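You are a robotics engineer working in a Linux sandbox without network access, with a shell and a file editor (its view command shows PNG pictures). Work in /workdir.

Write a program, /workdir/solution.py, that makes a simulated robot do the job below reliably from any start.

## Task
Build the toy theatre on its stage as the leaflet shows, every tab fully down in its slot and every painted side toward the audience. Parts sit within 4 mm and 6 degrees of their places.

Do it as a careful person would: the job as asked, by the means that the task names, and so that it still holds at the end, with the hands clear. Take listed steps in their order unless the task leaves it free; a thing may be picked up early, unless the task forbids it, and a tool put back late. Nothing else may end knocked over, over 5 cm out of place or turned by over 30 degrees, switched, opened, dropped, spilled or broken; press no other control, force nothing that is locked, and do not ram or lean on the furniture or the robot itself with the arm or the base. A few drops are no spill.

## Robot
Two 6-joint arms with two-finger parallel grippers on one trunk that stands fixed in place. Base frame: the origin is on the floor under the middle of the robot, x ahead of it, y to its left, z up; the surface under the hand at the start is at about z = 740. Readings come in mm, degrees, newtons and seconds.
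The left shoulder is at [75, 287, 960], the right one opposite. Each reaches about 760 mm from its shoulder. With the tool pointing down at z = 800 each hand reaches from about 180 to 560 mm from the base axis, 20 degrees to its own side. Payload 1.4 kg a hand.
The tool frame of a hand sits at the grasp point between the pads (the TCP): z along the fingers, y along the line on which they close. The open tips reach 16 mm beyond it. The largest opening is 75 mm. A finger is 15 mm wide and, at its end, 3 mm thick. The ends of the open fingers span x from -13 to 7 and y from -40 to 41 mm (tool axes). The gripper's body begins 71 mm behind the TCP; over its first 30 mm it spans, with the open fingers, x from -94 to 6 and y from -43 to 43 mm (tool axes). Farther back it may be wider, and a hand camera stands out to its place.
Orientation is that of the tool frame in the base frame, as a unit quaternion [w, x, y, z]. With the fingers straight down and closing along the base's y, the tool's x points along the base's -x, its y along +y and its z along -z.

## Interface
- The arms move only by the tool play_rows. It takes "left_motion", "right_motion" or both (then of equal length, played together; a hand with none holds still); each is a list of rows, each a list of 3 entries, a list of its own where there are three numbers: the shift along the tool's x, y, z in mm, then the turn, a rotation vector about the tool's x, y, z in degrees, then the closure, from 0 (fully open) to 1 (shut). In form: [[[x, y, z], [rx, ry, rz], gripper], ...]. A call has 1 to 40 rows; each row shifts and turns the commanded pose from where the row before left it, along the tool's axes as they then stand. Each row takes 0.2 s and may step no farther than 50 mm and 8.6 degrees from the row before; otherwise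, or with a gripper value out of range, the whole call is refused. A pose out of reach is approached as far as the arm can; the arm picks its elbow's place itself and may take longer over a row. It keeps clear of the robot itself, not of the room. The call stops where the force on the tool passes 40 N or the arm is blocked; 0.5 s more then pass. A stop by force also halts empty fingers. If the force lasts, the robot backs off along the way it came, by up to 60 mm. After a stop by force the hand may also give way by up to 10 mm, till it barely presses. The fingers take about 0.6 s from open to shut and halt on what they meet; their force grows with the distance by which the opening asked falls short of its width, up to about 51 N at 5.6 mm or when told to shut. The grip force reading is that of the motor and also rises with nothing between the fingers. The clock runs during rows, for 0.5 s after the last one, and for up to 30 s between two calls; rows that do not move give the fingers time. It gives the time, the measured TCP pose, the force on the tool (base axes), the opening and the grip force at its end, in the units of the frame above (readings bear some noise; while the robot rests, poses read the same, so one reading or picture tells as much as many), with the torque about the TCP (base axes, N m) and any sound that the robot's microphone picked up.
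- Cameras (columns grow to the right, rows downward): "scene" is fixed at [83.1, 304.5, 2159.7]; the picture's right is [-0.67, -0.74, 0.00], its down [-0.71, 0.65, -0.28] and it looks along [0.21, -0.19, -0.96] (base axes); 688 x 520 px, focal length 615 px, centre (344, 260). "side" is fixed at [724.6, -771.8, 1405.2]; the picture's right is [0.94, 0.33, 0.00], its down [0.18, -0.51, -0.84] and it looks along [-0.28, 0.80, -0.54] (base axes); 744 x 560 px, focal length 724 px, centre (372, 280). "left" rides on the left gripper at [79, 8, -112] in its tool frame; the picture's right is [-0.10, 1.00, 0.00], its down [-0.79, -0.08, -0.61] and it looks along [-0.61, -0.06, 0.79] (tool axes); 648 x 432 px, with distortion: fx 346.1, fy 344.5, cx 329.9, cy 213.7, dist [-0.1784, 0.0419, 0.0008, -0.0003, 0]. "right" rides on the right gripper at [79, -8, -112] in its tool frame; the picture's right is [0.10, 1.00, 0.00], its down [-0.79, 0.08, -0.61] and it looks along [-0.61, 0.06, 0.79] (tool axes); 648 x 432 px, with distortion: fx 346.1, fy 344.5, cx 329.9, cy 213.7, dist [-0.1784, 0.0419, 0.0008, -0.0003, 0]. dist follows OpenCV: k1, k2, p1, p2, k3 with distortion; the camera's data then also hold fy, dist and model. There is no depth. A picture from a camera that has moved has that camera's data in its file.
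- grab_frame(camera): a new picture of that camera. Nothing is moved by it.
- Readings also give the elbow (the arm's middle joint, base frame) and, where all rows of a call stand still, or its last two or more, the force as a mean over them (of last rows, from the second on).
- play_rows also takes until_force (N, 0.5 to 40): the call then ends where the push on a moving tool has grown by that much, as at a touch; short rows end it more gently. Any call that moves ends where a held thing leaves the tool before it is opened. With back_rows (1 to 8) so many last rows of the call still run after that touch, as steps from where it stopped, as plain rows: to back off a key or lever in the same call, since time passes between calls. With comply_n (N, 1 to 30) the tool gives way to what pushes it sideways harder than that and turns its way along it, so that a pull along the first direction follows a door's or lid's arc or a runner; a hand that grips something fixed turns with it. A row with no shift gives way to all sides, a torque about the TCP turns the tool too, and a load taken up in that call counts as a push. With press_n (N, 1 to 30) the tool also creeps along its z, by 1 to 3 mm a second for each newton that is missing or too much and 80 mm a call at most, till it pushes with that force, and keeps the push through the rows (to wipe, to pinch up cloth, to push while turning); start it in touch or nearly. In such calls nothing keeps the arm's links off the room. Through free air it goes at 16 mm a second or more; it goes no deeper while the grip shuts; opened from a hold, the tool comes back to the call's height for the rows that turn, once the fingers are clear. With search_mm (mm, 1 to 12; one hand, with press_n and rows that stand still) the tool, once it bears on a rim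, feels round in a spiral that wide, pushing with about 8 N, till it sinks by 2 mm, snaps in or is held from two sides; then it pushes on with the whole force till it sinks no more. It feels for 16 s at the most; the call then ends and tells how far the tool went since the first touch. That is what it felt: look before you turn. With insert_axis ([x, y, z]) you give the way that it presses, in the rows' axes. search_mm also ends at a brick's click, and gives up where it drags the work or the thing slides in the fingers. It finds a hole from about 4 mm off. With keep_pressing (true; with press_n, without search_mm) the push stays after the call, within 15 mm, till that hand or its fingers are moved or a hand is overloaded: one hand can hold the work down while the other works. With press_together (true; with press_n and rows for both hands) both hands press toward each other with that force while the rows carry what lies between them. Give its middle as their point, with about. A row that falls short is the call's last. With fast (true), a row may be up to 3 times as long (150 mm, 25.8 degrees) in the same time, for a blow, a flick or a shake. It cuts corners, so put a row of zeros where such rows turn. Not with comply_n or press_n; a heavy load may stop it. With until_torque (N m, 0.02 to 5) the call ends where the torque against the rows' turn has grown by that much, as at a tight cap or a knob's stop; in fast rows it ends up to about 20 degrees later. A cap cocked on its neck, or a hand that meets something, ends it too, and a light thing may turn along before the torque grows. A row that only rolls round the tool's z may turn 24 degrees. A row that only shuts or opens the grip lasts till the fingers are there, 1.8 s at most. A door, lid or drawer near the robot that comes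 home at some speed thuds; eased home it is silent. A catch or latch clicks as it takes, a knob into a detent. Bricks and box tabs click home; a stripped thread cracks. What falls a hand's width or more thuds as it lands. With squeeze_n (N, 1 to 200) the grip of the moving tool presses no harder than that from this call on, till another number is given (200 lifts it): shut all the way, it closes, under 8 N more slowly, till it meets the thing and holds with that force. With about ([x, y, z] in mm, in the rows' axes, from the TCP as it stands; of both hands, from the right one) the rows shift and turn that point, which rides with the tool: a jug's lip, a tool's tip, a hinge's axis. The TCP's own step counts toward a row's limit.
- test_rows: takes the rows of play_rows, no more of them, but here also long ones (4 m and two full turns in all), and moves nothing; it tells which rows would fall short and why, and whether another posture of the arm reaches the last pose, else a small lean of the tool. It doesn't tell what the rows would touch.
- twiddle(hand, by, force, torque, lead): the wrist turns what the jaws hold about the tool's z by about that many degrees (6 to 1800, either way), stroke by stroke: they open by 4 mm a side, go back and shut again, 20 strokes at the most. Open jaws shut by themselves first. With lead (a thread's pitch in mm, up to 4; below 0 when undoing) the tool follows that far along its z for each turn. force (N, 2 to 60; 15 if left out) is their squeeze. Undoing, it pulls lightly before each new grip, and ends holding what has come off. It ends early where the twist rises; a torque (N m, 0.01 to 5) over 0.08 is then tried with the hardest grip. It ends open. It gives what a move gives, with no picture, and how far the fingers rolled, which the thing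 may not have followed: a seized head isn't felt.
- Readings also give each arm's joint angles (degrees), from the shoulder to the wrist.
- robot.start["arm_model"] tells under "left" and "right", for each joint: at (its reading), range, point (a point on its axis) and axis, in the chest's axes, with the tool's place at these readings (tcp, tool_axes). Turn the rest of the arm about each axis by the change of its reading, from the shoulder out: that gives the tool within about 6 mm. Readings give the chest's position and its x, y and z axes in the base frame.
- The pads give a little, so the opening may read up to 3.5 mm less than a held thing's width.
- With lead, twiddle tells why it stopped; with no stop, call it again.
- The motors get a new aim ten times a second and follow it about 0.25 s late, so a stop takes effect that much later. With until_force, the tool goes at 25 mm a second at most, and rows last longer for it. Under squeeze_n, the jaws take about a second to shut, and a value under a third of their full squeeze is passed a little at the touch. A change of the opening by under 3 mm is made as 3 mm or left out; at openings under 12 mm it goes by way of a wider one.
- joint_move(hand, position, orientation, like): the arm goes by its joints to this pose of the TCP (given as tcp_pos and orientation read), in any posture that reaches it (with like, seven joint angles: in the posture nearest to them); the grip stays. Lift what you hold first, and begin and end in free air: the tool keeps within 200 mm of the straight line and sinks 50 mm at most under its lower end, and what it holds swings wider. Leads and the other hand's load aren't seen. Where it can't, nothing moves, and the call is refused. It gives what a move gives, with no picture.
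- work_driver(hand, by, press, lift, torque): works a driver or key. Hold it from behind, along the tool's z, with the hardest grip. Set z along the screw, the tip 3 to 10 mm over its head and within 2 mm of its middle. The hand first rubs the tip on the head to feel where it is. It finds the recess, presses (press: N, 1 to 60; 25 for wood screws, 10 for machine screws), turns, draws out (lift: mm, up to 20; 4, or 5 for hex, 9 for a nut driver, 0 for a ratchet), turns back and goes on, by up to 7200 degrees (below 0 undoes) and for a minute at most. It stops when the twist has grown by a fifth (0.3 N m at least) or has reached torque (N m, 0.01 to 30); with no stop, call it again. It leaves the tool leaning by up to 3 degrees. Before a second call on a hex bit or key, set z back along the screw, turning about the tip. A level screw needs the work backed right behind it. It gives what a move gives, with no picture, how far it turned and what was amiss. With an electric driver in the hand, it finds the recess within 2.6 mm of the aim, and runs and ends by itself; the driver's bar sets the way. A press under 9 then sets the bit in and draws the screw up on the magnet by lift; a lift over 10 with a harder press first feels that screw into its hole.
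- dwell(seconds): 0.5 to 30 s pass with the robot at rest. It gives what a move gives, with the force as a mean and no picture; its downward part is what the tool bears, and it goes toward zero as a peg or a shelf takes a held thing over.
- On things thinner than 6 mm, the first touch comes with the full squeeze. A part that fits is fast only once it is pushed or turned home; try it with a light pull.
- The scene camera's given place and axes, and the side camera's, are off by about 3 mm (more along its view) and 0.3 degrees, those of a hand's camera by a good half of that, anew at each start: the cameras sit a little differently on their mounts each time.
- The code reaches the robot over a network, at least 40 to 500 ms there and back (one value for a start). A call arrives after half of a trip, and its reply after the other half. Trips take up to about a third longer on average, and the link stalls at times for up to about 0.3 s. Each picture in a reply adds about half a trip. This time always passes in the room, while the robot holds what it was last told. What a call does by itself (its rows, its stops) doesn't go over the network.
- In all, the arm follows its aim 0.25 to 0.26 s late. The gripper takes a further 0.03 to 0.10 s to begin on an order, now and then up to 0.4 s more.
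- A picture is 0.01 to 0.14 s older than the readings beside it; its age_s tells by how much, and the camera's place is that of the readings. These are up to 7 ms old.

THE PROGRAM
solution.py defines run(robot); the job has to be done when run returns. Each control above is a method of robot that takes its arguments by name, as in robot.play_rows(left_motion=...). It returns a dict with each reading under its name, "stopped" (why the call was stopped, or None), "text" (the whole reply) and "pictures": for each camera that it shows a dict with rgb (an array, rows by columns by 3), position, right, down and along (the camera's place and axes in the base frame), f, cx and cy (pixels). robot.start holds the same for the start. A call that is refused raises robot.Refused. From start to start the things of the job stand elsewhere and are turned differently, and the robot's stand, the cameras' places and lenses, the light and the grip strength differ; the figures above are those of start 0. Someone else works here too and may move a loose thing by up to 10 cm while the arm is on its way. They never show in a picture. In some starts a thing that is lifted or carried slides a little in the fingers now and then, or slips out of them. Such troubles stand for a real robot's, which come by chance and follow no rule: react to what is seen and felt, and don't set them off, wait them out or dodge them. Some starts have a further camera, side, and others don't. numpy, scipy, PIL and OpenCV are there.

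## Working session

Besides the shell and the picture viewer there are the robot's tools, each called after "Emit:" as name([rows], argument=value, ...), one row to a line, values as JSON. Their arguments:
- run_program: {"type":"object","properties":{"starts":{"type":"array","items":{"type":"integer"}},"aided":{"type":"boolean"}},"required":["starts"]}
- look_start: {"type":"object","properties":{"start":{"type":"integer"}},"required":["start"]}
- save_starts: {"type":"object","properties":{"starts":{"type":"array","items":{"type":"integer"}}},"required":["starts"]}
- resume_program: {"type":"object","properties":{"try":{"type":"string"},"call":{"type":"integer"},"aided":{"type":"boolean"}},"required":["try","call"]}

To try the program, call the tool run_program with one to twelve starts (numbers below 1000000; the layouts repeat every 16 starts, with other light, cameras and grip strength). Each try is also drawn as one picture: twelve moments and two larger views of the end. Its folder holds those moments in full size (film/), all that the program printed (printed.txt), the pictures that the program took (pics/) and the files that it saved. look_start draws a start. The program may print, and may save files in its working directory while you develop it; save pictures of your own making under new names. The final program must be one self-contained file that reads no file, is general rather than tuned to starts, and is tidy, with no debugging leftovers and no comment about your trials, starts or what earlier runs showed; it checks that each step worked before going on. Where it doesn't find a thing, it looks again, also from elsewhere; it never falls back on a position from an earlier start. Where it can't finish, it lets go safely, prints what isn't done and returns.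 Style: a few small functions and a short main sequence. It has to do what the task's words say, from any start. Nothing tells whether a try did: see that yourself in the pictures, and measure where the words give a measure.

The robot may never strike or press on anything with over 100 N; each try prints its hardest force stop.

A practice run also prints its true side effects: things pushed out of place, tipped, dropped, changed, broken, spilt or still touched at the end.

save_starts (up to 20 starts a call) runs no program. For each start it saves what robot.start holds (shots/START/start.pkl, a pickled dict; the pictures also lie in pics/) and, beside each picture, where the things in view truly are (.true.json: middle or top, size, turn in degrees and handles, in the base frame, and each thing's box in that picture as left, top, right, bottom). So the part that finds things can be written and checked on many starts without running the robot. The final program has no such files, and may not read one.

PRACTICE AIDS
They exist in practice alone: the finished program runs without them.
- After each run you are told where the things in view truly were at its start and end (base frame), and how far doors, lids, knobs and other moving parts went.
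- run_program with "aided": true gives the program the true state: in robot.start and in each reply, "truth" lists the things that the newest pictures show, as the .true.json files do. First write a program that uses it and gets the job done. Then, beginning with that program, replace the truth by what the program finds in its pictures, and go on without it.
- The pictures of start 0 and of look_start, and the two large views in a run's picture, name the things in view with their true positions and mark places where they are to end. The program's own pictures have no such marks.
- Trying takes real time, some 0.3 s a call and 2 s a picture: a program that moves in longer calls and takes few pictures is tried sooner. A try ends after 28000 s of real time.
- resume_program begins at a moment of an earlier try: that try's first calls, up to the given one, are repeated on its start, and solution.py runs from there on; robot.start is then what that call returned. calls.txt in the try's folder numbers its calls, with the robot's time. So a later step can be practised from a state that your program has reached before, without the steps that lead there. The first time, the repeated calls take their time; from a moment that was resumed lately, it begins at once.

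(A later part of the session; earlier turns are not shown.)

```bash
cd /workdir/src; cat c_vision.py d_kin.py
```

```text
# ---------------------------------------------------------------- seeing

HIDDEN = -1


def camera_pose(picture):
    u, _, v = np.linalg.svd(np.array([picture["right"], picture["down"], picture["along"]]).T)
    T = pose(picture["position"])
    T[:3, :3] = u @ v
    return T


def clip_near(corners, near=15.0):
    kept = []
    for a, b in zip(np.roll(corners, 1, 0), corners):
        if (a[2] < near) != (b[2] < near):
            kept.append(a + (b - a) * (near - a[2]) / (b[2] - a[2]))
        if b[2] >= near:
            kept.append(b)
    return np.array(kept)


class View:
    """An undistorted picture, with the pose of its camera and the robot (as spheres) at that moment."""

    def __init__(self, picture, camera, things, spheres):
        self.pose, self.things, self.spheres = camera, things, spheres
        rgb, self.f = picture["rgb"], picture["f"]
        lens = np.array(picture.get("dist", np.zeros(5)), float)
        self.size = (np.array(rgb.shape[1::-1]) * (1.3 if lens.any() else 1)).astype(int)
        self.centre = self.size / 2
        given = np.array([[self.f, 0, picture["cx"]], [0, picture.get("fy", self.f), picture["cy"]], [0, 0, 1]])
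        plain = np.array([[self.f, 0, self.centre[0]], [0, self.f, self.centre[1]], [0, 0, 1]])
        u, v = cv2.initUndistortRectifyMap(given, lens, None, plain, tuple(self.size), cv2.CV_32FC1)
        self.image = cv2.remap(rgb.astype(np.float32), u, v, cv2.INTER_CUBIC, borderMode=cv2.BORDER_REPLICATE)
        self.outside = (u < 2) | (v < 2) | (u > rgb.shape[1] - 3) | (v > rgb.shape[0] - 3)

    def project(self, local):
        return local[..., :2] / np.maximum(local[..., 2:], 1) * self.f + self.centre

    def lookup(self, table, pixels):
        u, v = np.moveaxis(np.clip(np.rint(pixels), 0, self.size - 1).astype(int), -1, 0)
        return table[v, u]

    def colours(self, points):
        """Red, green and blue at these points of the base frame."""
        return np.moveaxis(self.lookup(self.image, self.project(apply(inv(self.pose), points))), -1, 0).clip(0) + 8

    def robot_nearness(self):
        """1 / depth of the robot in each pixel."""
        nearness = np.zeros(self.outside.shape, np.float32)
        local = apply(inv(self.pose), self.spheres[:, :3])
        for i in np.argsort(-local[:, 2]):
            radius, (u, v) = max(self.spheres[i, 3], 5), self.project(local[i])
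            if local[i, 2] > max(radius, 30) and abs(u) + abs(v) < 4000:
                cv2.circle(nearness, (int(u), int(v)), int(self.f * radius / local[i, 2]), 1 / (local[i, 2] - 4), -1)
        return nearness

    def render(self):
        """Which face of which thing each pixel should show."""
        nearness = self.robot_nearness()
        labels = np.where(nearness > 0, HIDDEN, 0).astype(np.int16)
        for index, thing in enumerate(self.things):
            T = inv(self.pose) @ thing.pose
            for corners, normal, group in thing.faces:
                corners, normal = apply(T, corners), T[:3, :3] @ normal
                if normal @ corners[0] < -1e-6 and corners[:, 2].max() > 15:
                    self.draw(corners, normal / (normal @ corners[0]), 10 * index + group + 1, labels, nearness)
        labels[self.outside] = HIDDEN
        labels[[0, -1]] = labels[:, [0, -1]] = HIDDEN
        return labels

    def draw(self, corners, plane, label, labels, nearness):
        pixels = self.project(corners if corners[:, 2].min() > 15 else clip_near(corners))
        low, high = np.clip([pixels.min(0), pixels.max(0) + 2], 0, self.size).astype(int)
        if (high > low).all():
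            window = np.s_[low[1]:high[1], low[0]:high[0]]
            inside = cv2.fillPoly(np.zeros((high - low)[::-1], np.uint8), [((pixels - low) * 16).astype(np.int32)], 1, shift=4)
            u, v = [(np.arange(low[i], high[i]) - self.centre[i]) / self.f * plane[i] for i in (0, 1)]
            near = np.clip(u + v[:, None] + plane[2], 1 / corners[:, 2].max(), 1 / max(corners[:, 2].min(), 15))
            front = (inside > 0) & (near.astype(np.float32) > nearness[window])
            labels[window][front], nearness[window][front] = label, near[front]

    def outward(self, T, samples):
        """Pixels of edge samples, and the directions in the picture that lead out of their faces."""
        pixels, ahead, inner = [self.project(apply(T, samples[:, :3] + 0.2 * step))
                                for step in (0, samples[:, 3:6], samples[:, 6:9])]
        normals = unit(ahead - pixels) @ [[0, 1], [-1, 0]]
        return pixels, normals * np.sign(((pixels - inner) * normals).sum(1))[:, None]

    def edges(self, body):
        """The clear edge samples of a body and of what stands on it, in its frame, each with a weight."""
        labels, found = self.render(), []
        for index, thing in enumerate(self.things):
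            if body in (thing, thing.parent):
                T = inv(self.pose) @ thing.pose
                pixels, normals = self.outward(T, thing.samples)
                a, b, c, d = [self.lookup(labels, pixels + k * normals) for k in (-2.2, -1.0, 1.4, 2.6)]
                clear = (b == 10 * index + thing.samples[:, 9] + 1) & (a == b) & (b != c) & (c == d) & (c != HIDDEN)
                samples = thing.samples[clear & (apply(T, thing.samples[:, :3])[:, 2] > 30)]
                S = pose() if thing is body else thing.place
                points = apply(S, samples[:, :3])
                weights = np.ones(len(points)) if thing is body else 0.3 / (1 + np.abs(points[:, 2]) / 15) ** 2
                found.append(np.c_[points, samples[:, 3:6] @ S[:3, :3].T, samples[:, 6:9] @ S[:3, :3].T, samples[:, 9], weights])
        return np.vstack(found)

    def measure(self, T, samples, reach):
        """Where the picture has an edge near each sample: pixels, normals, and whether there is one."""
        pixels, normals = self.outward(T, samples)
        across = np.arange(-reach - 1.5, reach + 1.6, 0.5)
        spots = pixels[:, None] + across[:, None] * normals[:, None]
        along = (normals @ [[0, 1], [-1, 0]])[:, None]
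        profile = sum(cv2.remap(self.image, (spots + k * along).astype(np.float32), None, cv2.INTER_CUBIC) for k in (-1, 0, 1)) / 3
        step, offsets = profile[:, 3:] - profile[:, :-3], (across[3:] + across[:-3]) / 2
        strength = np.where(samples[:, 9:10] == Body.SLOT, step.sum(2) / 1.73, norm(step, axis=2))
        best = np.clip((strength * np.exp(-0.5 * (offsets / reach) ** 2)).argmax(1), 1, len(offsets) - 2)
        a, b, c = [strength[np.arange(len(best)), best + k] for k in (-1, 0, 1)]
        offset = offsets[best] + 0.5 * np.clip(0.5 * (a - c) / np.minimum(a - 2 * b + c, -1e-3), -1, 1)
        return pixels + offset[:, None] * normals, normals, b > 4 + 0.06 * profile.mean((1, 2))

    def scores(self, body, grid, blur):
        """How well the body's edges lie on those of the picture after each of a grid of moves."""
        samples = self.edges(body)
        samples = samples[::len(samples) // 400 + 1]
        image = cv2.GaussianBlur(np.log(np.maximum(self.image, 0) + 25), (0, 0), 0.8)
        du, dv = cv2.Sobel(image, -1, 1, 0, scale=1 / 8), cv2.Sobel(image, -1, 0, 1, scale=1 / 8)
        uu, uv, vv = [(a * b).sum(2) for a, b in ((du, du), (du, dv), (dv, dv))]
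        usable = ~self.outside & (self.robot_nearness() < 1 / 150)
        T = inv(self.pose) @ body.pose
        normals = self.outward(T, samples)[1]
        sectors = np.rint(np.arctan2(normals[:, 1], normals[:, 0]) / (np.pi / 8)).astype(int) % 8
        moves, scores = (T @ grid).astype(np.float32), np.zeros(len(grid))
        for sector in np.unique(sectors):
            c, s = np.cos(sector * np.pi / 4), np.sin(sector * np.pi / 4)
            response = np.maximum(float(c) * (uu - vv) + float(2 * s) * uv, 0) / (uu + vv + 0.0015)
            response = cv2.GaussianBlur(response ** 2, (0, 0), blur)
            response = (response - cv2.blur(response, (21, 21))) * usable
            for sample in samples[sectors == sector]:
                local = moves[:, :3, :3] @ sample[:3].astype(np.float32) + moves[:, :3, 3]
                scores += self.lookup(response, self.project(local)) * np.sqrt(sample[10])
        return scores


def search(views, body, grid, blur):
    grid = body.pivot @ grid @ inv(body.pivot)
    body.place = body.place @ grid[sum(view.scores(body, grid, blur) for view in views).argmax()]


class Fit:
    """Moves a body till its edges lie on those in the views; spread says how far it may go about its pivot."""

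    def __init__(self, views, body, spread):
        start = body.place @ body.pivot
        for reaches in ((5, 3.5), (2.5, 2, 2)):
            edges = [(view, view.edges(body)) for view in views]
            for reach in reaches:
                seen = [(view, samples, *view.measure(inv(view.pose) @ body.pose, samples, reach))
                        for view, samples in edges if len(samples)]
                for _ in range(4):
                    self.step(body, seen, reach / 5, twist(inv(start) @ body.place @ body.pivot), np.array(spread, float))

    def step(self, body, seen, tolerance, off, spread):
        H, g = np.diag(spread ** -2), off / spread ** 2
        self.count, total = 0, 1e-6
        for view, samples, pixels, normals, found in seen:
            T, points = inv(view.pose) @ body.pose @ body.pivot, apply(inv(body.pivot), samples[:, :3])
            local = apply(T, points)
            misses = ((view.project(local) - pixels) * normals).sum(1)
            pull = np.c_[normals, -(normals * local[:, :2]).sum(1) / local[:, 2]] * (view.f / local[:, 2:]) @ T[:3, :3]
            J = np.c_[pull, np.radians(np.cross(points, pull))]
            weights = found * samples[:, 10] / (tolerance ** 2 + misses ** 2) / 4
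            H, g = H + J.T * weights @ J, g + J.T @ (weights * misses)
            self.count += samples[found & (np.abs(misses) < 0.8), 10].sum()
            total += samples[:, 10].sum()
        move = -np.linalg.solve(H, g)
        body.place = body.place @ body.pivot @ pose(move[:3], move[3:]) @ inv(body.pivot)
        self.share, self.doubt = self.count / total, np.sqrt(np.diag(inv(H)))


def find(views, body, spread, searches, needed):
    """Fits a body to the views, from its believed place and then from the best of ever wider searches."""
    before, best = body.place, None
    for grid in [None] + searches:
        body.place = before
        if grid is not None:
            search(views, body, grid, 1.2)
        fit = Fit(views, body, spread)
        if best is None or fit.count * fit.share > 1.25 * best.count * best.share:
            best, place = fit, body.place
        if best.count > needed and best.share > (0.85 if grid is None else 0.7):
            break
    if best.count < needed or best.share < 0.55:
        body.place = before
        raise Trouble(f"the {body.name} is not seen where it should be")
    body.place = place
    return best


# ---------------------------------------------------------------- the arms' geometry

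JOINTS = [0, 1, 3, 4, 5, 6]
UPPER_ARM, FOREARM, WRIST, HAND = 264.0, (-60.0, 0, 245.0), 74.0, (44.0, 0, 166.3)
OPENING = 75.0
DOWN = turn_y(180)


def links(q, side):
    """Frames of the shoulder, elbow, the three wrist joints and the tool; side is 1 (left) or -1."""
    shoulder = pose((60, 300 * side, 960), (0, 0, -side * q[0])) @ pose((20, 0, 0), (0, q[1], 0))
    elbow = shoulder @ pose((0, 0, UPPER_ARM), (0, q[2], 0))
    pitch = elbow @ pose(FOREARM, (0, q[3], 0))
    yaw = pitch @ pose((0, 0, WRIST), (side * (90 - q[4]), 0, 0))
    return shoulder, elbow, pitch, yaw, yaw @ turn_z(-side * q[5]) @ pose(HAND)


def joints(T, side):
    """Joint angles for a tool pose, and the reach in mm that is left over."""
    R = T[:3, :3]
    wrist = T[:3, 3] - R @ HAND - (60, 300 * side, 960)
    heading = np.arctan2(wrist[1], wrist[0])
    c, s = np.cos(heading), np.sin(heading)
    R = np.array([[c, s, 0], [-s, c, 0], [0, 0, 1]]) @ R
    pitch = np.arctan2(R[0, 2], R[2, 2]) % (2 * np.pi)
    c, s = np.cos(pitch), np.sin(pitch)
    roll = np.arctan2(s * R[2, 1] - c * R[0, 1], c * R[0, 0] - s * R[2, 0])
    out, up = np.hypot(wrist[0], wrist[1]) - 20 - WRIST * s, wrist[2] - WRIST * c
    span, forearm = np.hypot(out, up), np.hypot(FOREARM[0], FOREARM[2])
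    bend = np.arccos(min(1, max(-1, (span ** 2 - UPPER_ARM ** 2 - forearm ** 2) / (2 * UPPER_ARM * forearm))))
    shoulder = np.arctan2(out, up) - np.arctan2(forearm * np.sin(bend), UPPER_ARM + forearm * np.cos(bend))
    elbow = bend + np.arctan2(-FOREARM[0], FOREARM[2])
    q = [-side * heading, shoulder, elbow, pitch - shoulder - elbow, np.pi / 2 + side * np.arcsin(R[1, 2]), -side * roll]
    return np.degrees(q), UPPER_ARM + forearm - span


def finger_points():
    """Points on the inner and outer faces of a finger whose pad lies in the plane y = 0."""
    points = []
    for z in (16, 8, 0, -9, -18, -27, -36, -45, -54):
        back = np.interp(-z, (-16, 37, 54), (-5, -55, -92))
        thick = np.interp(-z, (-16, 13, 50), (2.6, 7.6, 24.5))
        for x in np.linspace(7, back, int((7 - back) / 10) + 2):
            points += [(x, y, z, 0) for y in np.linspace(max(0, -z / 16), thick, int(thick / 12) + 2)]
    return np.array(points)


FINGER = finger_points()
HAND_BODY = np.array([(x, y, -74, 13) for x in range(-86, -5, 16) for y in (-30, -15, 0, 15, 30)] + [(-82, 0, -96, 16)]
                     + [(-44, 0, z, 30) for z in range(-105, -181, -25)] + [(x, 0, -122, 8) for x in range(-5, 70, 10)]
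                     + [(86, y, -120, 16) for y in (-11, 0, 11)], float)


def moved(T, spheres):
    return np.c_[apply(T, spheres[:, :3]), spheres[:, 3]]


def hand_spheres(opening):
    finger = FINGER + (0, opening / 2, 0, 0)
    carriages = [(x, y * (opening / 2 + 14), -62, 10) for x in range(-83, 0, 16) for y in (1, -1)]
    return np.vstack([finger, finger * (1, -1, 1, 1), carriages, HAND_BODY])


def limb(start, end):
    return np.c_[np.linspace(start, end, 7), np.full(7, 38)]


def between(these, those):
    """The gap between two sets of spheres."""
    return (cdist(these[:, :3], those[:, :3]) - these[:, 3:] - those[:, 3]).min()


def fold_room(q, side):
    """How far the hand is from coming too near its own upper arm."""
    shoulder, elbow, _, _, tool = links(q, side)
    return between(moved(tool, HAND_BODY), limb(apply(shoulder, (0, 0, -40)), elbow[:3, 3])) - 10


def arm_spheres(q, side, opening):
    """The arm as spheres (x, y, z, radius) in the base frame."""
    shoulder, elbow, pitch, _, tool = links(q, side)
    limbs = limb(apply(shoulder, (0, 0, 70)), elbow[:3, 3]), limb(apply(elbow, (-60, 0, 0)), pitch[:3, 3])
    motor = np.array([(-50, 0, WRIST, 32), (-72, 0, WRIST, 34), (-45, 0, 40, 25)], float)
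    return np.vstack([moved(tool, hand_spheres(opening)), moved(pitch, motor), *limbs])
```

```bash
cd /workdir/src; cat e_arm.py f_cell.py g_survey.py
```

```text
# ---------------------------------------------------------------- moving an arm

FRICTION = np.array([0.25, 0.7, 0.55, 0.35, 0.35, 0.45])   # by how much each joint trails its command


class Arm:
    """One arm. Its joint angles and poses are the true ones as far as known: readings plus offsets."""

    def __init__(self, robot, name, side):
        self.robot, self.name, self.side = robot, name, side
        self.limits = np.array(robot.start["arm_model"][name]["range"], float)[JOINTS]
        self.offsets, self.trim, self.way, self.eye = np.zeros(6), np.zeros(6), np.zeros(6), None
        self.read(robot.start)
        self.command, self.asked, self.aim, self.landings = self.reading, self.opening, None, 0
        self.eye = inv(self.reading) @ camera_pose(robot.start["pictures"][name])

    def read(self, reply):
        """Takes the joint angles from a reply, refined by the tool's position, which is given more finely."""
        q = np.array(reply[self.name + "_joint angles"])[JOINTS]
        at = links(q, self.side)[-1][:3, 3]
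        J = np.array([links(q + 0.1 * step, self.side)[-1][:3, 3] - at for step in np.eye(6)]).T / 0.1
        self.motors = q + np.linalg.pinv(J, 0.02) @ (reply[self.name + "_tcp_pos"] - at)
        self.opening = reply[self.name + "_grip_width"]
        self.adjust(self.offsets, self.eye)

    def adjust(self, offsets, eye):
        self.offsets, self.eye = offsets, eye
        self.q = self.motors + offsets
        self.pose, self.reading = links(self.q, self.side)[-1], links(self.motors, self.side)[-1]

    def spheres(self):
        return arm_spheres(self.q, self.side, self.opening)

    def solve(self, T, spare=2.0):
        """Joint angles for a tool pose, or None if it isn't within reach with so much to spare."""
        q, slack = joints(T, self.side)
        room = np.minimum(q - self.offsets - self.limits[:, 0], self.limits[:, 1] - q + self.offsets).min()
        return q if slack > spare and room > 2 + spare / 3 and slack < 390 else None

    def need(self, T):
        q = self.solve(T, 0.5)
        if q is None:
            raise Trouble("a place is out of reach")
        return q

    def play(self, commands, **options):
        """Commands these joint angles, one to a row; returns why the arm stopped early, if it did."""
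        rows, T = [], self.command
        for q in commands:
            goal = links(np.clip(q - self.offsets, self.limits[:, 0] + 0.5, self.limits[:, 1] - 0.5), self.side)[-1]
            move = twist(inv(T) @ goal)
            count = int(max(norm(move[:3]) / 48, norm(move[3:]) / 8.3)) + 1
            for left in range(count, 0, -1):
                step = twist(inv(T) @ goal) / left
                rows.append([step[:3].tolist(), step[3:].tolist(), float(np.clip(1 - self.asked / OPENING, 0, 1))])
                T = T @ pose(step[:3], step[3:])
        for first in range(0, len(rows), 40):
            reply = self.robot.play_rows(**{self.name + "_motion": rows[first:first + 40]}, **options)
            self.read(reply)
            reason = reply["stopped"] or next((key for key in reply if "out of reach" in key), None)
            if reason:
                self.command = self.reading
                return reason
        self.command = T

    def follow(self, path, **options):
        """Runs along joint angles, commanding each joint ahead by its friction."""
        commands, previous = [], self.q
        for q in path:
            self.way = np.clip(self.way + (q - previous) / 0.15, -1, 1)
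            commands.append(q + self.way * FRICTION)
            previous = q
        return self.play(commands, **options)

    def line(self, start, end, step):
        """Joint angles along a straight line between tool poses."""
        move = twist(inv(start) @ end)
        count = int(max(norm(move[:3]), 4 * norm(move[3:])) / step) + 1
        return [self.need(start @ pose(move[:3] * i / count, move[3:] * i / count)) for i in range(1, count + 1)]

    def glide(self, T, step=8):
        return self.follow(self.line(self.pose, T, step))

    def settle(self, T):
        """Comes down on a pose with every joint sliding, so that friction leaves an error that can be learnt."""
        q, above = self.need(T), self.need(raised(T, 10))
        again = self.aim is not None and norm(self.aim[0][:3, 3] - T[:3, 3]) < 25
        self.landings = self.landings + 1 if again else 0
        self.trim = self.trim if again else self.trim / 2
        self.way = self.aim[1] if again else np.where(np.abs(q - above) > 0.05, np.sign(q - above), 1)
        lead = FRICTION + self.trim
        self.play([above + self.way * (self.trim - FRICTION - 0.5)] * 3 + [
            above + (q - above) * t + self.way * (lead - max(0, 0.5 - 0.8 * t)) for t in (0.25, 0.5, 0.75, 1)])
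        self.trim = np.clip(self.trim - self.way * (self.q - q) / min(1.2 + self.landings, 3.5), -2.5, 2.5)
        self.aim = T, self.way, np.where(np.abs(q - above) > 0.3, FRICTION + self.trim, lead)

    def sink(self, depth):
        """Goes on down from where the arm last settled."""
        T, way, lead = self.aim
        self.aim = raised(T, -depth), way, lead
        return self.play([q + way * lead for q in self.line(T, self.aim[0], 3.5)])

    def shove(self, T, distance):
        """Goes along x from a pose against a steady load, leading each joint by as much as it has lagged."""
        lead = np.zeros(6)
        for x in [*np.linspace(0, distance, int(abs(distance) / 4) + 2), distance, distance]:
            q = self.need(pose((x, 0, 0)) @ T)
            if self.play([q + lead]):
                break
            lead = np.clip(lead + 0.7 * (q - self.q), -9, 9)
        self.glide(pose((-6 * np.sign(distance), 0, 0)) @ self.pose, 3)

    def grip(self, opening):
        self.asked = opening
        row = [[0, 0, 0], [0, 0, 0], float(np.clip(1 - opening / OPENING, 0, 1))]
        self.read(self.robot.play_rows(**{self.name + "_motion": [row] * 3}))


# ---------------------------------------------------------------- both arms among the things

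BOARD_SPREAD, FLAT_SPREAD = (5, 5, 5, 1, 1, 1.5), (8, 8, 0.5, 0.1, 0.1, 3)
BOARD_SEARCHES = [pose_grid((6, 6, 5, 0, 0, 0), (1, 1, 1, 1, 1, 1)), pose_grid((16, 16, 4, 0, 0, 3), (2, 2, 4, 1, 1, 1)),
                  pose_grid((50, 50, 0, 0, 0, 8), (2, 2, 1, 1, 1, 2))]
LEVERS = (8, 8, 7, 4, 3, 2)   # mm by which a degree of each joint may move the hand


def stretch(start, end):
    return np.linspace(start, end, int(np.abs(end - start) @ LEVERS / 22) + 2)[1:]


def eye_pose(position, target, roll):
    """A hand camera's pose that shows the target in the part of the picture that the fingers leave free."""
    along = unit(np.subtract(target, position))
    right = unit(np.cross((0, 0, 1), along))
    T = pose(position)
    T[:3, :3] = np.c_[right, np.cross(along, right), along]
    return T @ turn_z(roll) @ turn_x(-17)


class Cell:
    """The robot and the kit: looking, and getting about without touching anything."""

    def __init__(self, robot):
        self.robot, self.kit, self.scene_error, self.random = robot, Kit(), pose(), np.random.default_rng(0)
        self.arms = {1: Arm(robot, "left", 1), -1: Arm(robot, "right", -1)}

    def view(self, arm=None):
        name = arm.name if arm else "scene"
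        picture = self.robot.grab_frame(camera=name)["pictures"][name]
        spheres = np.vstack([each.spheres() for each in self.arms.values()])
        camera = arm.pose @ arm.eye if arm else self.scene_error @ camera_pose(picture)
        return View(picture, camera, self.kit.things, spheres)

    def locate(self, view, thing, spread=BOARD_SPREAD):
        """Finds a board, or the lying beam, anew in a view, near where it was."""
        thing.place = levelled(thing.place, thing.first[2, 3])
        return find([view], thing, spread, BOARD_SEARCHES, 40)

    def anchor(self, view, thing):
        """Corrects the view's own pose by a board that it shows."""
        known = thing.place
        self.locate(view, thing)
        view.pose, view.spheres = known @ inv(thing.place) @ view.pose, moved(known @ inv(thing.place), view.spheres)
        thing.place = known

    def held(self, arm):
        return next((thing for thing in self.kit.things if thing.parent is arm), None)

    def bulk(self, arm, q, opening, load=True):
        """The arm in this posture, with what it holds, as spheres."""
        spheres, part = arm_spheres(q, arm.side, opening), self.held(arm)
        return np.vstack([spheres, dots(part, links(q, arm.side)[-1] @ part.place)]) if part and load else spheres

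    def gap(self, spheres, without):
        return min(thing.distance(spheres) for thing in self.kit.things + self.kit.room if thing is not without)

    def apart(self, arm, spheres):
        """How far these spheres of one arm are from the other arm."""
        other = self.arms[-arm.side]
        return between(*[each[(each[:, 3] > 0) | (np.arange(len(each)) % 4 == 0)]
                         for each in (spheres, self.bulk(other, other.q, other.opening))])

    def clearance(self, arm, q, opening, load=True):
        spheres = self.bulk(arm, q, opening, load)
        return min(40, self.gap(spheres, self.held(arm)), self.apart(arm, spheres) - 15, fold_room(q, arm.side))

    def lift(self, arm, T, opening):
        """Joint angles along the free way straight up from a tool pose."""
        way = []
        for height in range(0, 181, 15):
            q = arm.solve(raised(T, height), 0.5)
            if q is None or height and self.clearance(arm, q, opening, load=False) < 1:
                break
            way.append(q)
        return way

    def waypoints(self, arm, start, end):
        """Some postures above the work, near both ends of a move and between them."""
        poses = [pose(self.random.uniform((-200, -150, 0), (30, 150, 230))) @ links(start + share * (end - start), arm.side)[-1]
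                 @ pose(turn=self.random.normal(0, 10, 3)) for share in self.random.choice((0, 0.3, 0.7, 1), 150)]
        return [q for q in map(arm.solve, poses + [home(arm.side)]) if q is not None]

    def route(self, arm, T, opening):
        """The shortest roomy way to a tool pose: straight up, across by the joints, and straight down; or None."""
        def blocked(i, j):
            for q in [nodes[j], *stretch(nodes[j], nodes[i])[::-4], *stretch(nodes[j], nodes[i])]:
                if q.tobytes() not in room:
                    room[q.tobytes()] = self.clearance(arm, q, opening)
                if room[q.tobytes()] < least:
                    return True

        up, down = self.lift(arm, arm.pose, opening) or [arm.q], self.lift(arm, T, opening) or [arm.need(T)]
        nodes, room = np.array(up + self.waypoints(arm, up[0], down[0]) + down[::-1]), {}
        rails = [(i, i + 1) for i in [*range(len(up) - 1), *range(len(nodes) - len(down), len(nodes) - 1)]]
        levels = np.array([self.clearance(arm, q, opening) for q in nodes])
        for least, tries in ((22, 40), (12, 80), (4, 250)):
            lengths = (cdist(nodes * LEVERS, nodes * LEVERS) + 60) * np.outer(levels > least, levels > least)
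            for i, j in rails:
                lengths[i, j] = 20
            for _ in range(tries):
                before, corners = dijkstra(lengths, indices=0, return_predecessors=True)[1], [len(nodes) - 1]
                while corners[0] > 0:
                    corners.insert(0, before[corners[0]])
                if corners[0] < 0:
                    break
                legs = list(zip(corners, corners[1:]))
                bad = next((leg for leg in legs if leg not in rails and blocked(*leg)), None)
                if bad is None:
                    return [q for i, j in legs for q in (
                        [nodes[j]] if (i, j) in rails else [nodes[i], *stretch(nodes[i], nodes[j]), nodes[j]])]
                lengths[bad] = 0

    def travel(self, arm, T, opening=None):
        """Takes an arm to a tool pose; an idle other arm makes room where it has to."""
        other = self.arms[-arm.side]
        arm.asked = arm.asked if opening is None else opening
        width = max(arm.asked, arm.opening)
        if not self.held(other) and self.apart(arm, self.bulk(arm, arm.need(T), width)) < 60:
            self.withdraw(other)
        path = self.route(arm, T, width)
        if path is None and not self.held(other) and self.withdraw(other):
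            path = self.route(arm, T, width)
        self.go(arm, path)

    def go(self, arm, path):
        stop = arm.follow(path + path[-1:]) if path else "there is no free way"
        if stop:
            raise Trouble(stop)

    def withdraw(self, arm):
        """Takes an arm home; tells whether it had to move."""
        away = norm(arm.pose[:3, 3] - home(arm.side)[:3, 3]) > 40
        if away:
            self.go(arm, self.route(arm, home(arm.side), arm.opening))
        return away


def home(side):
    return pose((270, 400 * side, 1020), (0, -10, 0)) @ DOWN


# ---------------------------------------------------------------- finding the kit, and the arms' own errors

# x, y, z of the tool over the stage's middle, and its sideways tilt, pitch and roll
SURVEY = [(-70, 60, 210, 0, -10, 0), (-50, 70, 190, 10, 0, -90), (-20, 20, 150, 40, 0, -90), (-90, 40, 110, 5, 0, -90),
          (-60, -20, 150, 10, 0, 80), (-150, 110, 150, 15, -25, -20), (-110, 280, 200, 0, -5, 0),
          (-60, 330, 190, 0, 0, -90)]


def clear_view(cell):
    """Takes both hands up and out to their sides."""
    for arm in sorted(cell.arms.values(), key=lambda arm: -arm.side * arm.pose[1, 3]):
        goal = home(arm.side)
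        up = [q for q in (arm.solve(raised(arm.pose, h)) for h in np.arange(0, 1020 - arm.pose[2, 3], 20)) if q is not None]
        start = up[-1] if up else arm.q
        arm.follow(up + list(np.linspace(start, arm.need(goal), int(np.abs(start - arm.need(goal)).max() / 4) + 2)))
        x, y, z, w = Rotation.from_matrix(goal[:3, :3]).as_quat()
        arm.read(cell.robot.joint_move(hand=arm.name, position=goal[:3, 3].tolist(), orientation=[w, x, y, z]))
        arm.command = goal


def find_stage(cell):
    kit = cell.kit
    for _ in range(3):
        view = cell.view()
        kit.lay_out(pose((450, 0, STAGE_TOP)))
        search([view], kit.stage, pose_grid((170, 260, 0, 0, 0, 8), (4, 4, 1, 1, 1, 2)), 1.5)
        fit = Fit([view], kit.stage, FLAT_SPREAD)
        if fit.share > 0.5:
            return kit.lay_out(levelled(kit.stage.place, STAGE_TOP))
    raise Trouble("the stage is not seen")


def sighting(cell, arm, thing):
    """The arm's joint readings and its camera's pose as seen from a board, or None."""
    view, known = cell.view(arm), thing.place
    pivot = inv(known) @ view.pose
    search([view], thing, pivot @ pose_grid((0, 0, 0, 9, 9, 6), (1, 1, 1, 0.5, 0.5, 1.5)) @ inv(pivot), 2)
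    Fit([view], thing, (20, 20, 20, 5, 5, 5))
    fit = Fit([view], thing, (20, 20, 20, 5, 5, 5))
    seen, thing.place = known @ inv(thing.place) @ view.pose, known
    return (arm, arm.motors, inv(cell.kit.stage.place) @ seen) if fit.count > 80 and fit.share > 0.7 else None


def survey_pose(cell, arm, x, y, z, tilt, pitch, roll):
    """A tool pose over the arm's own side of the kit, drawn back till it is within reach."""
    T = cell.kit.stage.place @ pose((x, y * arm.side, z)) @ turn_x(-tilt * arm.side) @ turn_y(pitch) @ turn_z(roll * arm.side)
    for back in range(0, 170, 20):
        q = arm.solve(pose((-back, 0, 0)) @ T @ DOWN, 20)
        if q is not None and cell.clearance(arm, q, 20) > 30:
            return pose((-back, 0, 0)) @ T @ DOWN


def calibrate(cell):
    """Looks at the boards from several postures, and works out the joints' offsets and the cameras' places."""
    kit, sightings = cell.kit, []
    stage, eyes = kit.stage.place, {side: arm.eye for side, arm in cell.arms.items()}

    def stage_at(x):
        return turn_z(x[4]) @ stage @ pose(x[:3], (0, 0, x[3]))

    def errors_of(arm, x):
        own = x[5:17] if arm.side > 0 else x[17:]
        return own[:6], pose(own[6:9], own[9:]) @ eyes[arm.side]

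    def misfit(x):
        misses = [x / np.r_[6, 6, 4, 0.5, 2, np.tile([2.5] * 6 + [1.6] * 3 + [0.2] * 3, 2)]]
        for arm, q, seen in sightings:
            offsets, eye = errors_of(arm, x)
            miss = twist(inv(stage_at(x) @ seen) @ links(q + offsets, arm.side)[-1] @ eye) / (1, 1, 1, 0.2, 0.2, 0.2)
            misses.append(miss / (1 + miss @ miss / 30) ** 0.25)
        return np.concatenate(misses)

    for side, arm in cell.arms.items():
        for numbers in SURVEY:
            T = survey_pose(cell, arm, *numbers)
            if T is not None:
                cell.travel(arm, T, 20)
                sightings += filter(None, [sighting(cell, arm, kit.racks[side] if numbers[1] > 200 else kit.stage)])
                found = least_squares(misfit, np.zeros(29)).x
                for each in cell.arms.values():
                    each.adjust(*errors_of(each, found))
                kit.lay_out(stage_at(found))
        if sum(each is arm for each, _, _ in sightings) < 3:
            raise Trouble("a hand camera does not find the stage")
        cell.withdraw(arm)
    cell.scene_error = kit.stage.place @ inv(stage)


def spot_beam(kit, view):
    """Finds the lying beam in the scene picture as a red bar."""
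    grid = kit.stage.first @ pose((-120, 0, 5)) @ pose_grid((180, 400, 0, 0, 0, 45), (4, 8, 1, 1, 1, 3))
    probes = [(x, y, -0.5 if x else 1) for x in (-26, 0, 26) for y in range(-120, 121, 20)] + [(0, 146, -1), (0, -146, -1)]
    scores = 0
    for x, y, weight in probes:
        red, green, blue = view.colours(grid[:, :3, :3] @ (x, y, 0) + grid[:, :3, 3])
        scores += weight * np.clip((red - 2 * green + blue) / (red + green + blue), 0, 0.25)
    if scores.max() < 0.7:
        raise Trouble("the beam is not seen")
    kit.lay_beam(kit.lying(grid[scores.argmax()]))


def overview(cell):
    """With the hands out of the way, finds again in the scene picture what lies loose."""
    for arm in cell.arms.values():
        cell.withdraw(arm)
    view = cell.view()
    if cell.kit.beam.parent is None:
        spot_beam(cell.kit, view)
    for thing in cell.kit.boards:
        cell.locate(view, thing, FLAT_SPREAD)


def beam_evidence(view, T):
    """How well a view bears out a pose of the beam: swags on the upper half of its front, a dark slot on top."""
    camera, evidence = apply(inv(T), view.pose[:3, 3]), 0
    if unit(camera - (-11, 0, 12))[0] < -0.25:
        upper, lower = [view.colours(apply(T, [(-11, y, z) for y in range(-100, 101)])) for z in (15, 5.5)]
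        evidence += np.log(upper[1]).std() - np.log(lower[1]).std() - 0.05
    if unit(camera - (0, 0, 24))[2] > 0.25:
        slot, beside = [view.colours(apply(T, [(0, y + at, 24) for y in range(-10, 11)])) for at in (0, 40)]
        evidence += min(np.log(beside[0].mean() / slot[0].mean()), 0.6) - 0.2
    return evidence


def inspect_beam(cell):
    """Looks at the lying beam from near, to tell where exactly it is and which of its faces is which."""
    beam, middle = cell.kit.beam, pose((0, 0, BEAM[2] / 2))
    arm = cell.arms[1 if beam.place[1, 3] > 0 else -1]
    posts = viewpoints(cell, arm, (beam.place @ middle)[:3, 3], (280, 340, 400), (0, 180, 150), (60, 68), (0, 90, -90, 45, -45))
    cell.go(arm, next(filter(None, (cell.route(arm, T, arm.opening) for T in posts)), None))
    view = cell.view(arm)
    cell.locate(view, beam)
    options = [beam.place @ middle @ turn_y(roll) @ turn_z(facing) @ inv(middle) for roll in (0, 90, 180, 270) for facing in (0, 180)]
    cell.kit.lay_beam(max(options, key=lambda T: beam_evidence(view, T)))
    cell.locate(view, beam)
    if beam_evidence(view, beam.place) < 0.1:
        raise Trouble("neither the beam's slot nor its pattern is seen")


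def survey(cell):
    clear_view(cell)
    find_stage(cell)
    calibrate(cell)
    overview(cell)
    inspect_beam(cell)
```

```bash
cd /workdir/src; cat h_plan.py i_work.py j_move.py k_main.py
```

```text
# ---------------------------------------------------------------- choosing grips and viewpoints

PINCH = pose((-1, 0, 5))   # the middle of the pads, in the tool's frame


def outlook(cell, arm, T):
    """How many edge samples of the nearest board the hand's own camera has in its picture."""
    thing = min(cell.kit.boards, key=lambda thing: norm(thing.pose[:3, 3] - T[:3, 3]))
    x, y, z = apply(inv(T @ arm.eye) @ thing.pose, thing.samples[thing.samples[:, 2] > -0.1, :3]).T
    return ((np.abs(x) < z) & (y > -0.62 * z) & (y < 0.2 * z)).sum()


def exits(part, G):
    """Tool poses in the part's frame, nearest first, to which the open hand can slide off it from this grip."""
    fingers, found = hand_spheres(0), []
    for angle in (0, 30, -30, 60, -60):
        way = apply(turn_y(angle), (0, 0, -1))
        away = (G @ pose(way * distance) for distance in range(20, 151, 10))
        found += itertools.islice((E for E in away if part.distance(moved(part.pose @ E, fingers)) > 13), 1)
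    return sorted(found, key=lambda E: norm((E - G)[:3, 3]) - 0.5 * (part.pose @ E)[2, 3])


class Stance:
    """How well (cost) a hand fits at a part in some place, how wide it may open there, and where it comes and goes."""

    def __init__(self, cell, arm, part, place, G):
        self.arm, self.grip, self.cost, T = arm, G, np.inf, place @ G
        postures = [arm.solve(T, 8), arm.solve(raised(T, 15), 5), arm.solve(raised(T, 36), 1)]
        if any(q is None or fold_room(q, arm.side) < 10 for q in postures):
            return
        for extra in (26, 18, 12, 7):
            self.opening = part.thickness + extra
            gap = min(cell.gap(arm_spheres(q, arm.side, self.opening), part) for q in postures)
            if gap > 1.5 + extra / 10:
                break
        else:
            return
        for self.exit in exits(part, G):
            way = [arm.solve(place @ E, 3) for E in (self.exit, (self.exit + G) / 2)]
            if all(q is not None and cell.gap(arm_spheres(q, arm.side, self.opening), part) > min(gap, 5) for q in way):
                slack, seen = joints(raised(T, 20), arm.side)[1], outlook(cell, arm, raised(T, 20))
                self.cost = 40 / extra + 8 / min(gap, 8) + 100 / slack + 300 / (seen + 20) + norm((self.exit - G)[:3, 3]) / 50
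                return


def grips(part, holds):
    """Tool poses in the part's frame that take it by its faces at these holds, each with a cost."""
    found = []
    for hold, facing, tilt in itertools.product(holds, (90, -90), range(-80, 81, 10)):
        G = hold @ turn_x(tilt) @ turn_z(facing) @ DOWN @ inv(PINCH)
        if part.distance(moved(part.pose @ G, HAND_BODY)) > 8:
            found.append((G, (tilt / 35) ** 2 + abs(hold[1, 3]) / 25))
    return sorted(found, key=lambda grip: grip[1])


def best_grip(cell, part, places, holds=None):
    """The least cost at which one hand has the part in all these places with one grip, and its stances there."""
    least, best = np.inf, None
    for (G, cost), arm in itertools.product(grips(part, holds or part.holds), cell.arms.values()):
        if cost < least - 4.5 * len(places) and all(arm.solve(place @ G, 8) is not None for place in places):
            stances = [Stance(cell, arm, part, place, G) for place in places]
            cost += sum(stance.cost for stance in stances) - arm.side * (places[-1] @ G)[1, 0]
            if cost < least:
                least, best = cost, stances
    return least, best


def free_slots(kit, part):
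    for holder in kit.boards:
        for slot, thickness, length in holder.slots:
            taken = any(thing.parent is holder and norm(thing.place[:2, 3] - slot[:2, 3]) < 10 for thing in kit.things)
            if thickness == part.tab[0] and length >= part.tab[1] and not taken:
                yield holder, slot


def next_move(cell, part):
    """Cost, seat and stances for taking a part to its goal, or to a free slot from which another grip can go on."""
    seat = cell.kit.goal(part)
    goal = seat[0].pose @ seat[1]
    cost, stances = best_grip(cell, part, [part.pose, goal])
    best = cost, seat, stances
    for holder, slot in free_slots(cell.kit, part) if cost > 21 else ():
        cost, stances = best_grip(cell, part, [part.pose, holder.pose @ slot])
        if cost < best[0] - 9:
            cost += best_grip(cell, part, [holder.pose @ slot, goal])[0] + 8 * (holder is not cell.kit.stage)
            best = min(best, (cost, (holder, slot), stances), key=lambda move: move[0])
    return best


def viewpoints(cell, arm, target, distances, azimuths, elevations, rolls):
    """Free tool poses from which an arm's camera looks at a point; azimuths go from the front to the arm's side."""
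    for distance, azimuth, elevation in itertools.product(distances, azimuths, elevations):
        way = apply(turn_z(-azimuth * arm.side) @ turn_y(elevation), (-distance, 0, 0))
        for roll in rolls:
            T = eye_pose(target + way, target, roll * arm.side) @ inv(arm.eye)
            q = arm.solve(T, 10)
            if q is not None and cell.clearance(arm, q, arm.opening) > 25:
                yield T
                break


def take_post(cell, watcher, part, base):
    """Takes the idle hand to where its camera sees the held part and the board under it, if it doesn't yet."""
    def worth(T):
        view.pose = T @ watcher.eye
        view.spheres = np.vstack([arm_spheres(watcher.need(T), watcher.side, watcher.opening), part.parent.spheres()])
        own, ground = view.edges(part), view.edges(base)
        low = own[own[:, 2] < part.low[2] + 45]
        upright = np.abs(low[:, 5]) > 0.5
        way = apply(inv(part.pose), view.pose[:3, 3])
        seen = min(upright.sum() / 12, (~upright).sum() / 4, ground[:, 10].sum() / 120, 1)
        return seen * min(1, 270 / norm(way)) * min(1, 1.4 * abs(unit(way)[0]))

    view = View(cell.robot.start["pictures"][watcher.name], pose(), cell.kit.things, None)
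    if watcher.solve(watcher.pose, 0.5) is not None and worth(watcher.pose) > 0.8:
        return
    posts = viewpoints(cell, watcher, apply(part.pose, (0, 0, 10)), (210, 270, 340, 420), (-40, -15, 10, 30, 50, 65, 85),
                       (15, 30, 45), (0, 35, -35))
    ranked = sorted(posts, key=lambda T: np.abs(watcher.need(T) - watcher.q).sum() / 3000 - worth(T))
    cell.go(watcher, next(filter(None, (cell.route(watcher, T, watcher.opening) for T in ranked[:6])), None))


# ---------------------------------------------------------------- taking and setting parts

IN_HAND, IN_SLOT = (1.5, 0.4, 1.5, 0.3, 1.5, 0.4), (1, 1, 1.5, 1, 1, 1)
HAND_SEARCHES = [pose_grid((6, 0, 6, 0, 4, 0), (1, 1, 1, 1, 1, 1)), pose_grid((18, 0, 18, 0, 24, 0), (1.5, 1, 1.5, 1, 1, 1))]
SLOT_SEARCHES = [pose_grid((1, 2, 14, 8, 4, 0), (1, 1, 1, 1, 2, 1))]
NUDGES = [(0, 0), (0, 0), (1.2, 0), (-1.2, 0), (0, 1.2), (0, -1.2), (2.2, 0), (-2.2, 0)]


def approach(cell, part, stance):
    """Puts the open fingers on both sides of a part, after a look from just off it."""
    arm = stance.arm
    for _ in range(3):
        believed = part.pose
        cell.travel(arm, believed @ stance.exit, stance.opening)
        cell.locate(cell.view(arm), part.parent or part)
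        if norm(((part.pose - believed) @ stance.grip)[:3, 3]) < 9:
            arm.glide(raised(part.pose @ stance.grip, 12))
            return arm.settle(part.pose @ stance.grip)
    raise Trouble("the hand does not come to lie over it")


def leave(stance):
    """Opens the fingers and slides them off a part."""
    stance.arm.grip(stance.opening)
    stance.arm.glide(stance.arm.pose @ inv(stance.grip) @ stance.exit, 6)


def pick(cell, part, stance):
    arm, pinch = stance.arm, stance.grip @ PINCH
    approach(cell, part, stance)
    arm.grip(0)
    x, _, z, _, turn, _ = twist(inv(arm.pose @ PINCH) @ part.pose @ pinch)
    part.put(arm, PINCH @ pose((x, 0, z), (0, turn, 0)) @ inv(pinch), pinch)
    arm.glide(raised(arm.pose, TAB + 12), 4)
    check_hold(arm, part)


def check_hold(arm, part):
    if not 0.4 * part.thickness < arm.opening < part.thickness + 2:
        raise Trouble("it is not between the fingers")


def both_views(cell, arm, holder):
    """A picture from each hand; the first places the holder's board, and the board places the second."""
    base = holder.parent or holder
    own, other = cell.view(arm), cell.view(cell.arms[-arm.side])
    cell.locate(own, base)
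    cell.anchor(other, base)
    if holder is not base:
        find([own, other], holder, IN_SLOT, SLOT_SEARCHES, 12)
    return own, other


def watch(cell, arm, part, holder):
    """Measures a held part, which can only have slid in the plane of the pads, and the holder under it."""
    check_hold(arm, part)
    views = both_views(cell, arm, holder)
    x, _, z, _, turn, _ = twist(inv(PINCH) @ part.place @ part.pivot)
    part.place = PINCH @ pose((x, 0, z), (0, turn, 0)) @ inv(part.pivot)
    find(views, part, IN_HAND, HAND_SEARCHES, 12)


def tab_error(part, seat):
    """How far the ends of the part's tab lie beside where they belong, and how high the part is above its seat."""
    ends = np.array([(0, part.tab[1] / 2, -TAB), (0, -part.tab[1] / 2, -TAB)])
    off = apply(inv(seat) @ part.pose, ends) - ends
    return np.abs(off[:, :2]).max(), off[:, 2].mean()


def insert(cell, arm, part, holder, slot):
    """Lines a held part up over its slot and lowers it; where it stays on the rim, tries again a little aside."""
    def seat():
        return holder.pose @ slot @ pose((*nudge, 0))

    def tool(height):
        return raised(seat(), part.depth + height) @ inv(part.place)

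    nudge = 0, 0
    cell.travel(arm, tool(22))
    take_post(cell, cell.arms[-arm.side], part, holder.parent or holder)
    arm.settle(tool(12))
    watch(cell, arm, part, holder)
    for nudge in NUDGES:
        for allowed in (0.8, 0.9, 1.0, 1.2):
            for _ in range(3):
                arm.settle(tool(4))
                if tab_error(part, seat())[0] < allowed - 0.1:
                    break
            watch(cell, arm, part, holder)
            miss, height = tab_error(part, seat())
            if miss < allowed:
                break
        arm.sink(height - part.depth + 8)
        height = tab_error(part, seat())[1]
        if height < part.depth - 2.5:
            return arm.sink(height + 1)
        arm.glide(raised(arm.pose, 10), 4)
    raise Trouble("it does not go into its place")


def release(cell, part, holder, slot, stance):
    """Lets go of a part and measures how it sits."""
    part.put(holder, slot)
    leave(stance)
    find(both_views(cell, stance.arm, holder), part, IN_SLOT, SLOT_SEARCHES, 12)


def seated(kit, part):
    holder, slot = kit.goal(part)
    off = np.abs(twist(inv(slot) @ part.place))
    return part.parent is holder and off[:3].max() < 3 and off[3:].max() < 4


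def set_part(cell, part):
    for _ in range(4):
        if part.parent is None:
            overview(cell)
        cost, seat, stances = next_move(cell, part)
        if cost == np.inf:
            raise Trouble("no grip reaches both its place and its goal")
        pick(cell, part, stances[0])
        insert(cell, stances[0].arm, part, *seat)
        release(cell, part, *seat, stances[1])
        if seated(cell.kit, part):
            return
    raise Trouble("it does not sit fully down")


# ---------------------------------------------------------------- bringing far boards within reach

NEAR = {"stage": 432, "left rack": 398, "right rack": 420}   # x of a board's middle at which all its slots are in reach


def lay_down(cell, spot, stance):
    arm, beam = stance.arm, cell.kit.beam
    cell.travel(arm, raised(spot, 25) @ inv(beam.place))
    arm.settle(raised(spot, 6) @ inv(beam.place))
    arm.sink(12)
    check_hold(arm, beam)
    cell.kit.lay_beam(spot)
    leave(stance)


def free_spots(cell):
    """Poses in which the beam could lie across the middle of a rack."""
    spots = [cell.kit.lying(rack.place @ pose((0, 12 * side, 0))) for side, rack in cell.kit.racks.items()]
    return [spot for spot in spots if cell.gap(dots(cell.kit.beam, raised(spot, 20)), cell.kit.beam) > 10]


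def park_beam(cell):
    beam = cell.kit.beam
    options = [(*best_grip(cell, beam, [beam.place, spot]), spot) for spot in free_spots(cell)]
    cost, stances, spot = min(options, key=lambda option: option[0], default=(np.inf, None, None))
    if cost == np.inf:
        raise Trouble("the beam cannot be laid on a rack")
    pick(cell, beam, stances[0])
    lay_down(cell, spot, stances[1])


def pull_near(cell, handle, *needed):
    """Where needed parts are out of reach, pulls a board nearer, with a finger behind a part that stands in it."""
    thing, beam = handle.parent, cell.kit.beam
    if thing.place[0, 3] < NEAR[thing.name] + 8 or all(next_move(cell, part)[0] < 26 for part in needed):
        return
    for _ in range(4):
        overview(cell)
        distance = thing.place[0, 3] - NEAR[thing.name]
        if distance < 8:
            return
        pulled, points = pose((-distance, 0, 0)), dots(beam, beam.place)
        swept = min(thing.distance(points + (x, 0, 0, 0)) for x in np.linspace(0, distance, 12))
        if swept < 6 and points[:, 2].min() < MAT_TOP + 8:
            park_beam(cell)
        cost, stances = best_grip(cell, handle, [handle.pose, pulled @ handle.pose], [pose((0, -handle.place[1, 3], 16))])
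        if cost == np.inf:
            break
        approach(cell, handle, stances[0])
        stances[0].arm.shove(handle.pose @ stances[0].grip, -distance - (stances[0].opening - CARD) / 2)
        thing.place = pulled @ thing.place
        leave(stances[1])
    raise Trouble(f"the {thing.name} does not come within reach")


def push_back(cell, thing):
    """Pushes a board back toward where it stood, with shut fingertips on its front, beside its middle to steer it."""
    def tool():
        aside = 4 * twist(inv(thing.first) @ thing.place)[5]
        front = thing.place @ pose((thing.low[0] - 12, np.clip(aside, -40, 40), -7))
        return front @ turn_y(-pitch) @ turn_z(roll) @ DOWN @ pose((1, 0, -16))

    def fits(T):
        q = arm.solve(T, 8)
        return q is not None and cell.gap(arm_spheres(q, arm.side, 0), None) > 4

    arm = cell.arms[1 if thing.place[1, 3] > 0 else -1]
    for _ in range(5):
        distance = min(thing.first[0, 3] - thing.place[0, 3], 50)
        if distance < 18:
            return
        for pitch, roll in itertools.product((20, 30, 40, 50), (90, -90)):
            if fits(tool()) and fits(raised(tool(), 30)) and arm.solve(pose((distance + 12, 0, 0)) @ tool()) is not None:
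                break
        else:
            break
        cell.travel(arm, raised(tool(), 30), 0)
        cell.locate(cell.view(arm), thing)
        arm.settle(tool())
        arm.shove(tool(), distance + 9)
        thing.place = pose((distance, 0, 0)) @ thing.place
        arm.glide(pose((-10, 0, 30)) @ arm.pose)
        cell.locate(cell.view(arm), thing)
    raise Trouble(f"the {thing.name} is not back in its place")


# ---------------------------------------------------------------- the job

STEPS = [(pull_near, "crest", "left curtain", "right curtain"), (pull_near, "wave", "backdrop"), (set_part, "bridge"),
         (set_part, "gondola"), (set_part, "wave"), (pull_near, "wave", "backdrop"), (set_part, "harlequin"),
         (set_part, "lady"), (set_part, "clown"), (set_part, "doctor"), (set_part, "pink house"),
         (set_part, "orange house"), (set_part, "backdrop"), (set_part, "left curtain"), (set_part, "right curtain"),
         (set_part, "left column"), (set_part, "right column"), (set_part, "beam"), (set_part, "crest")]
```

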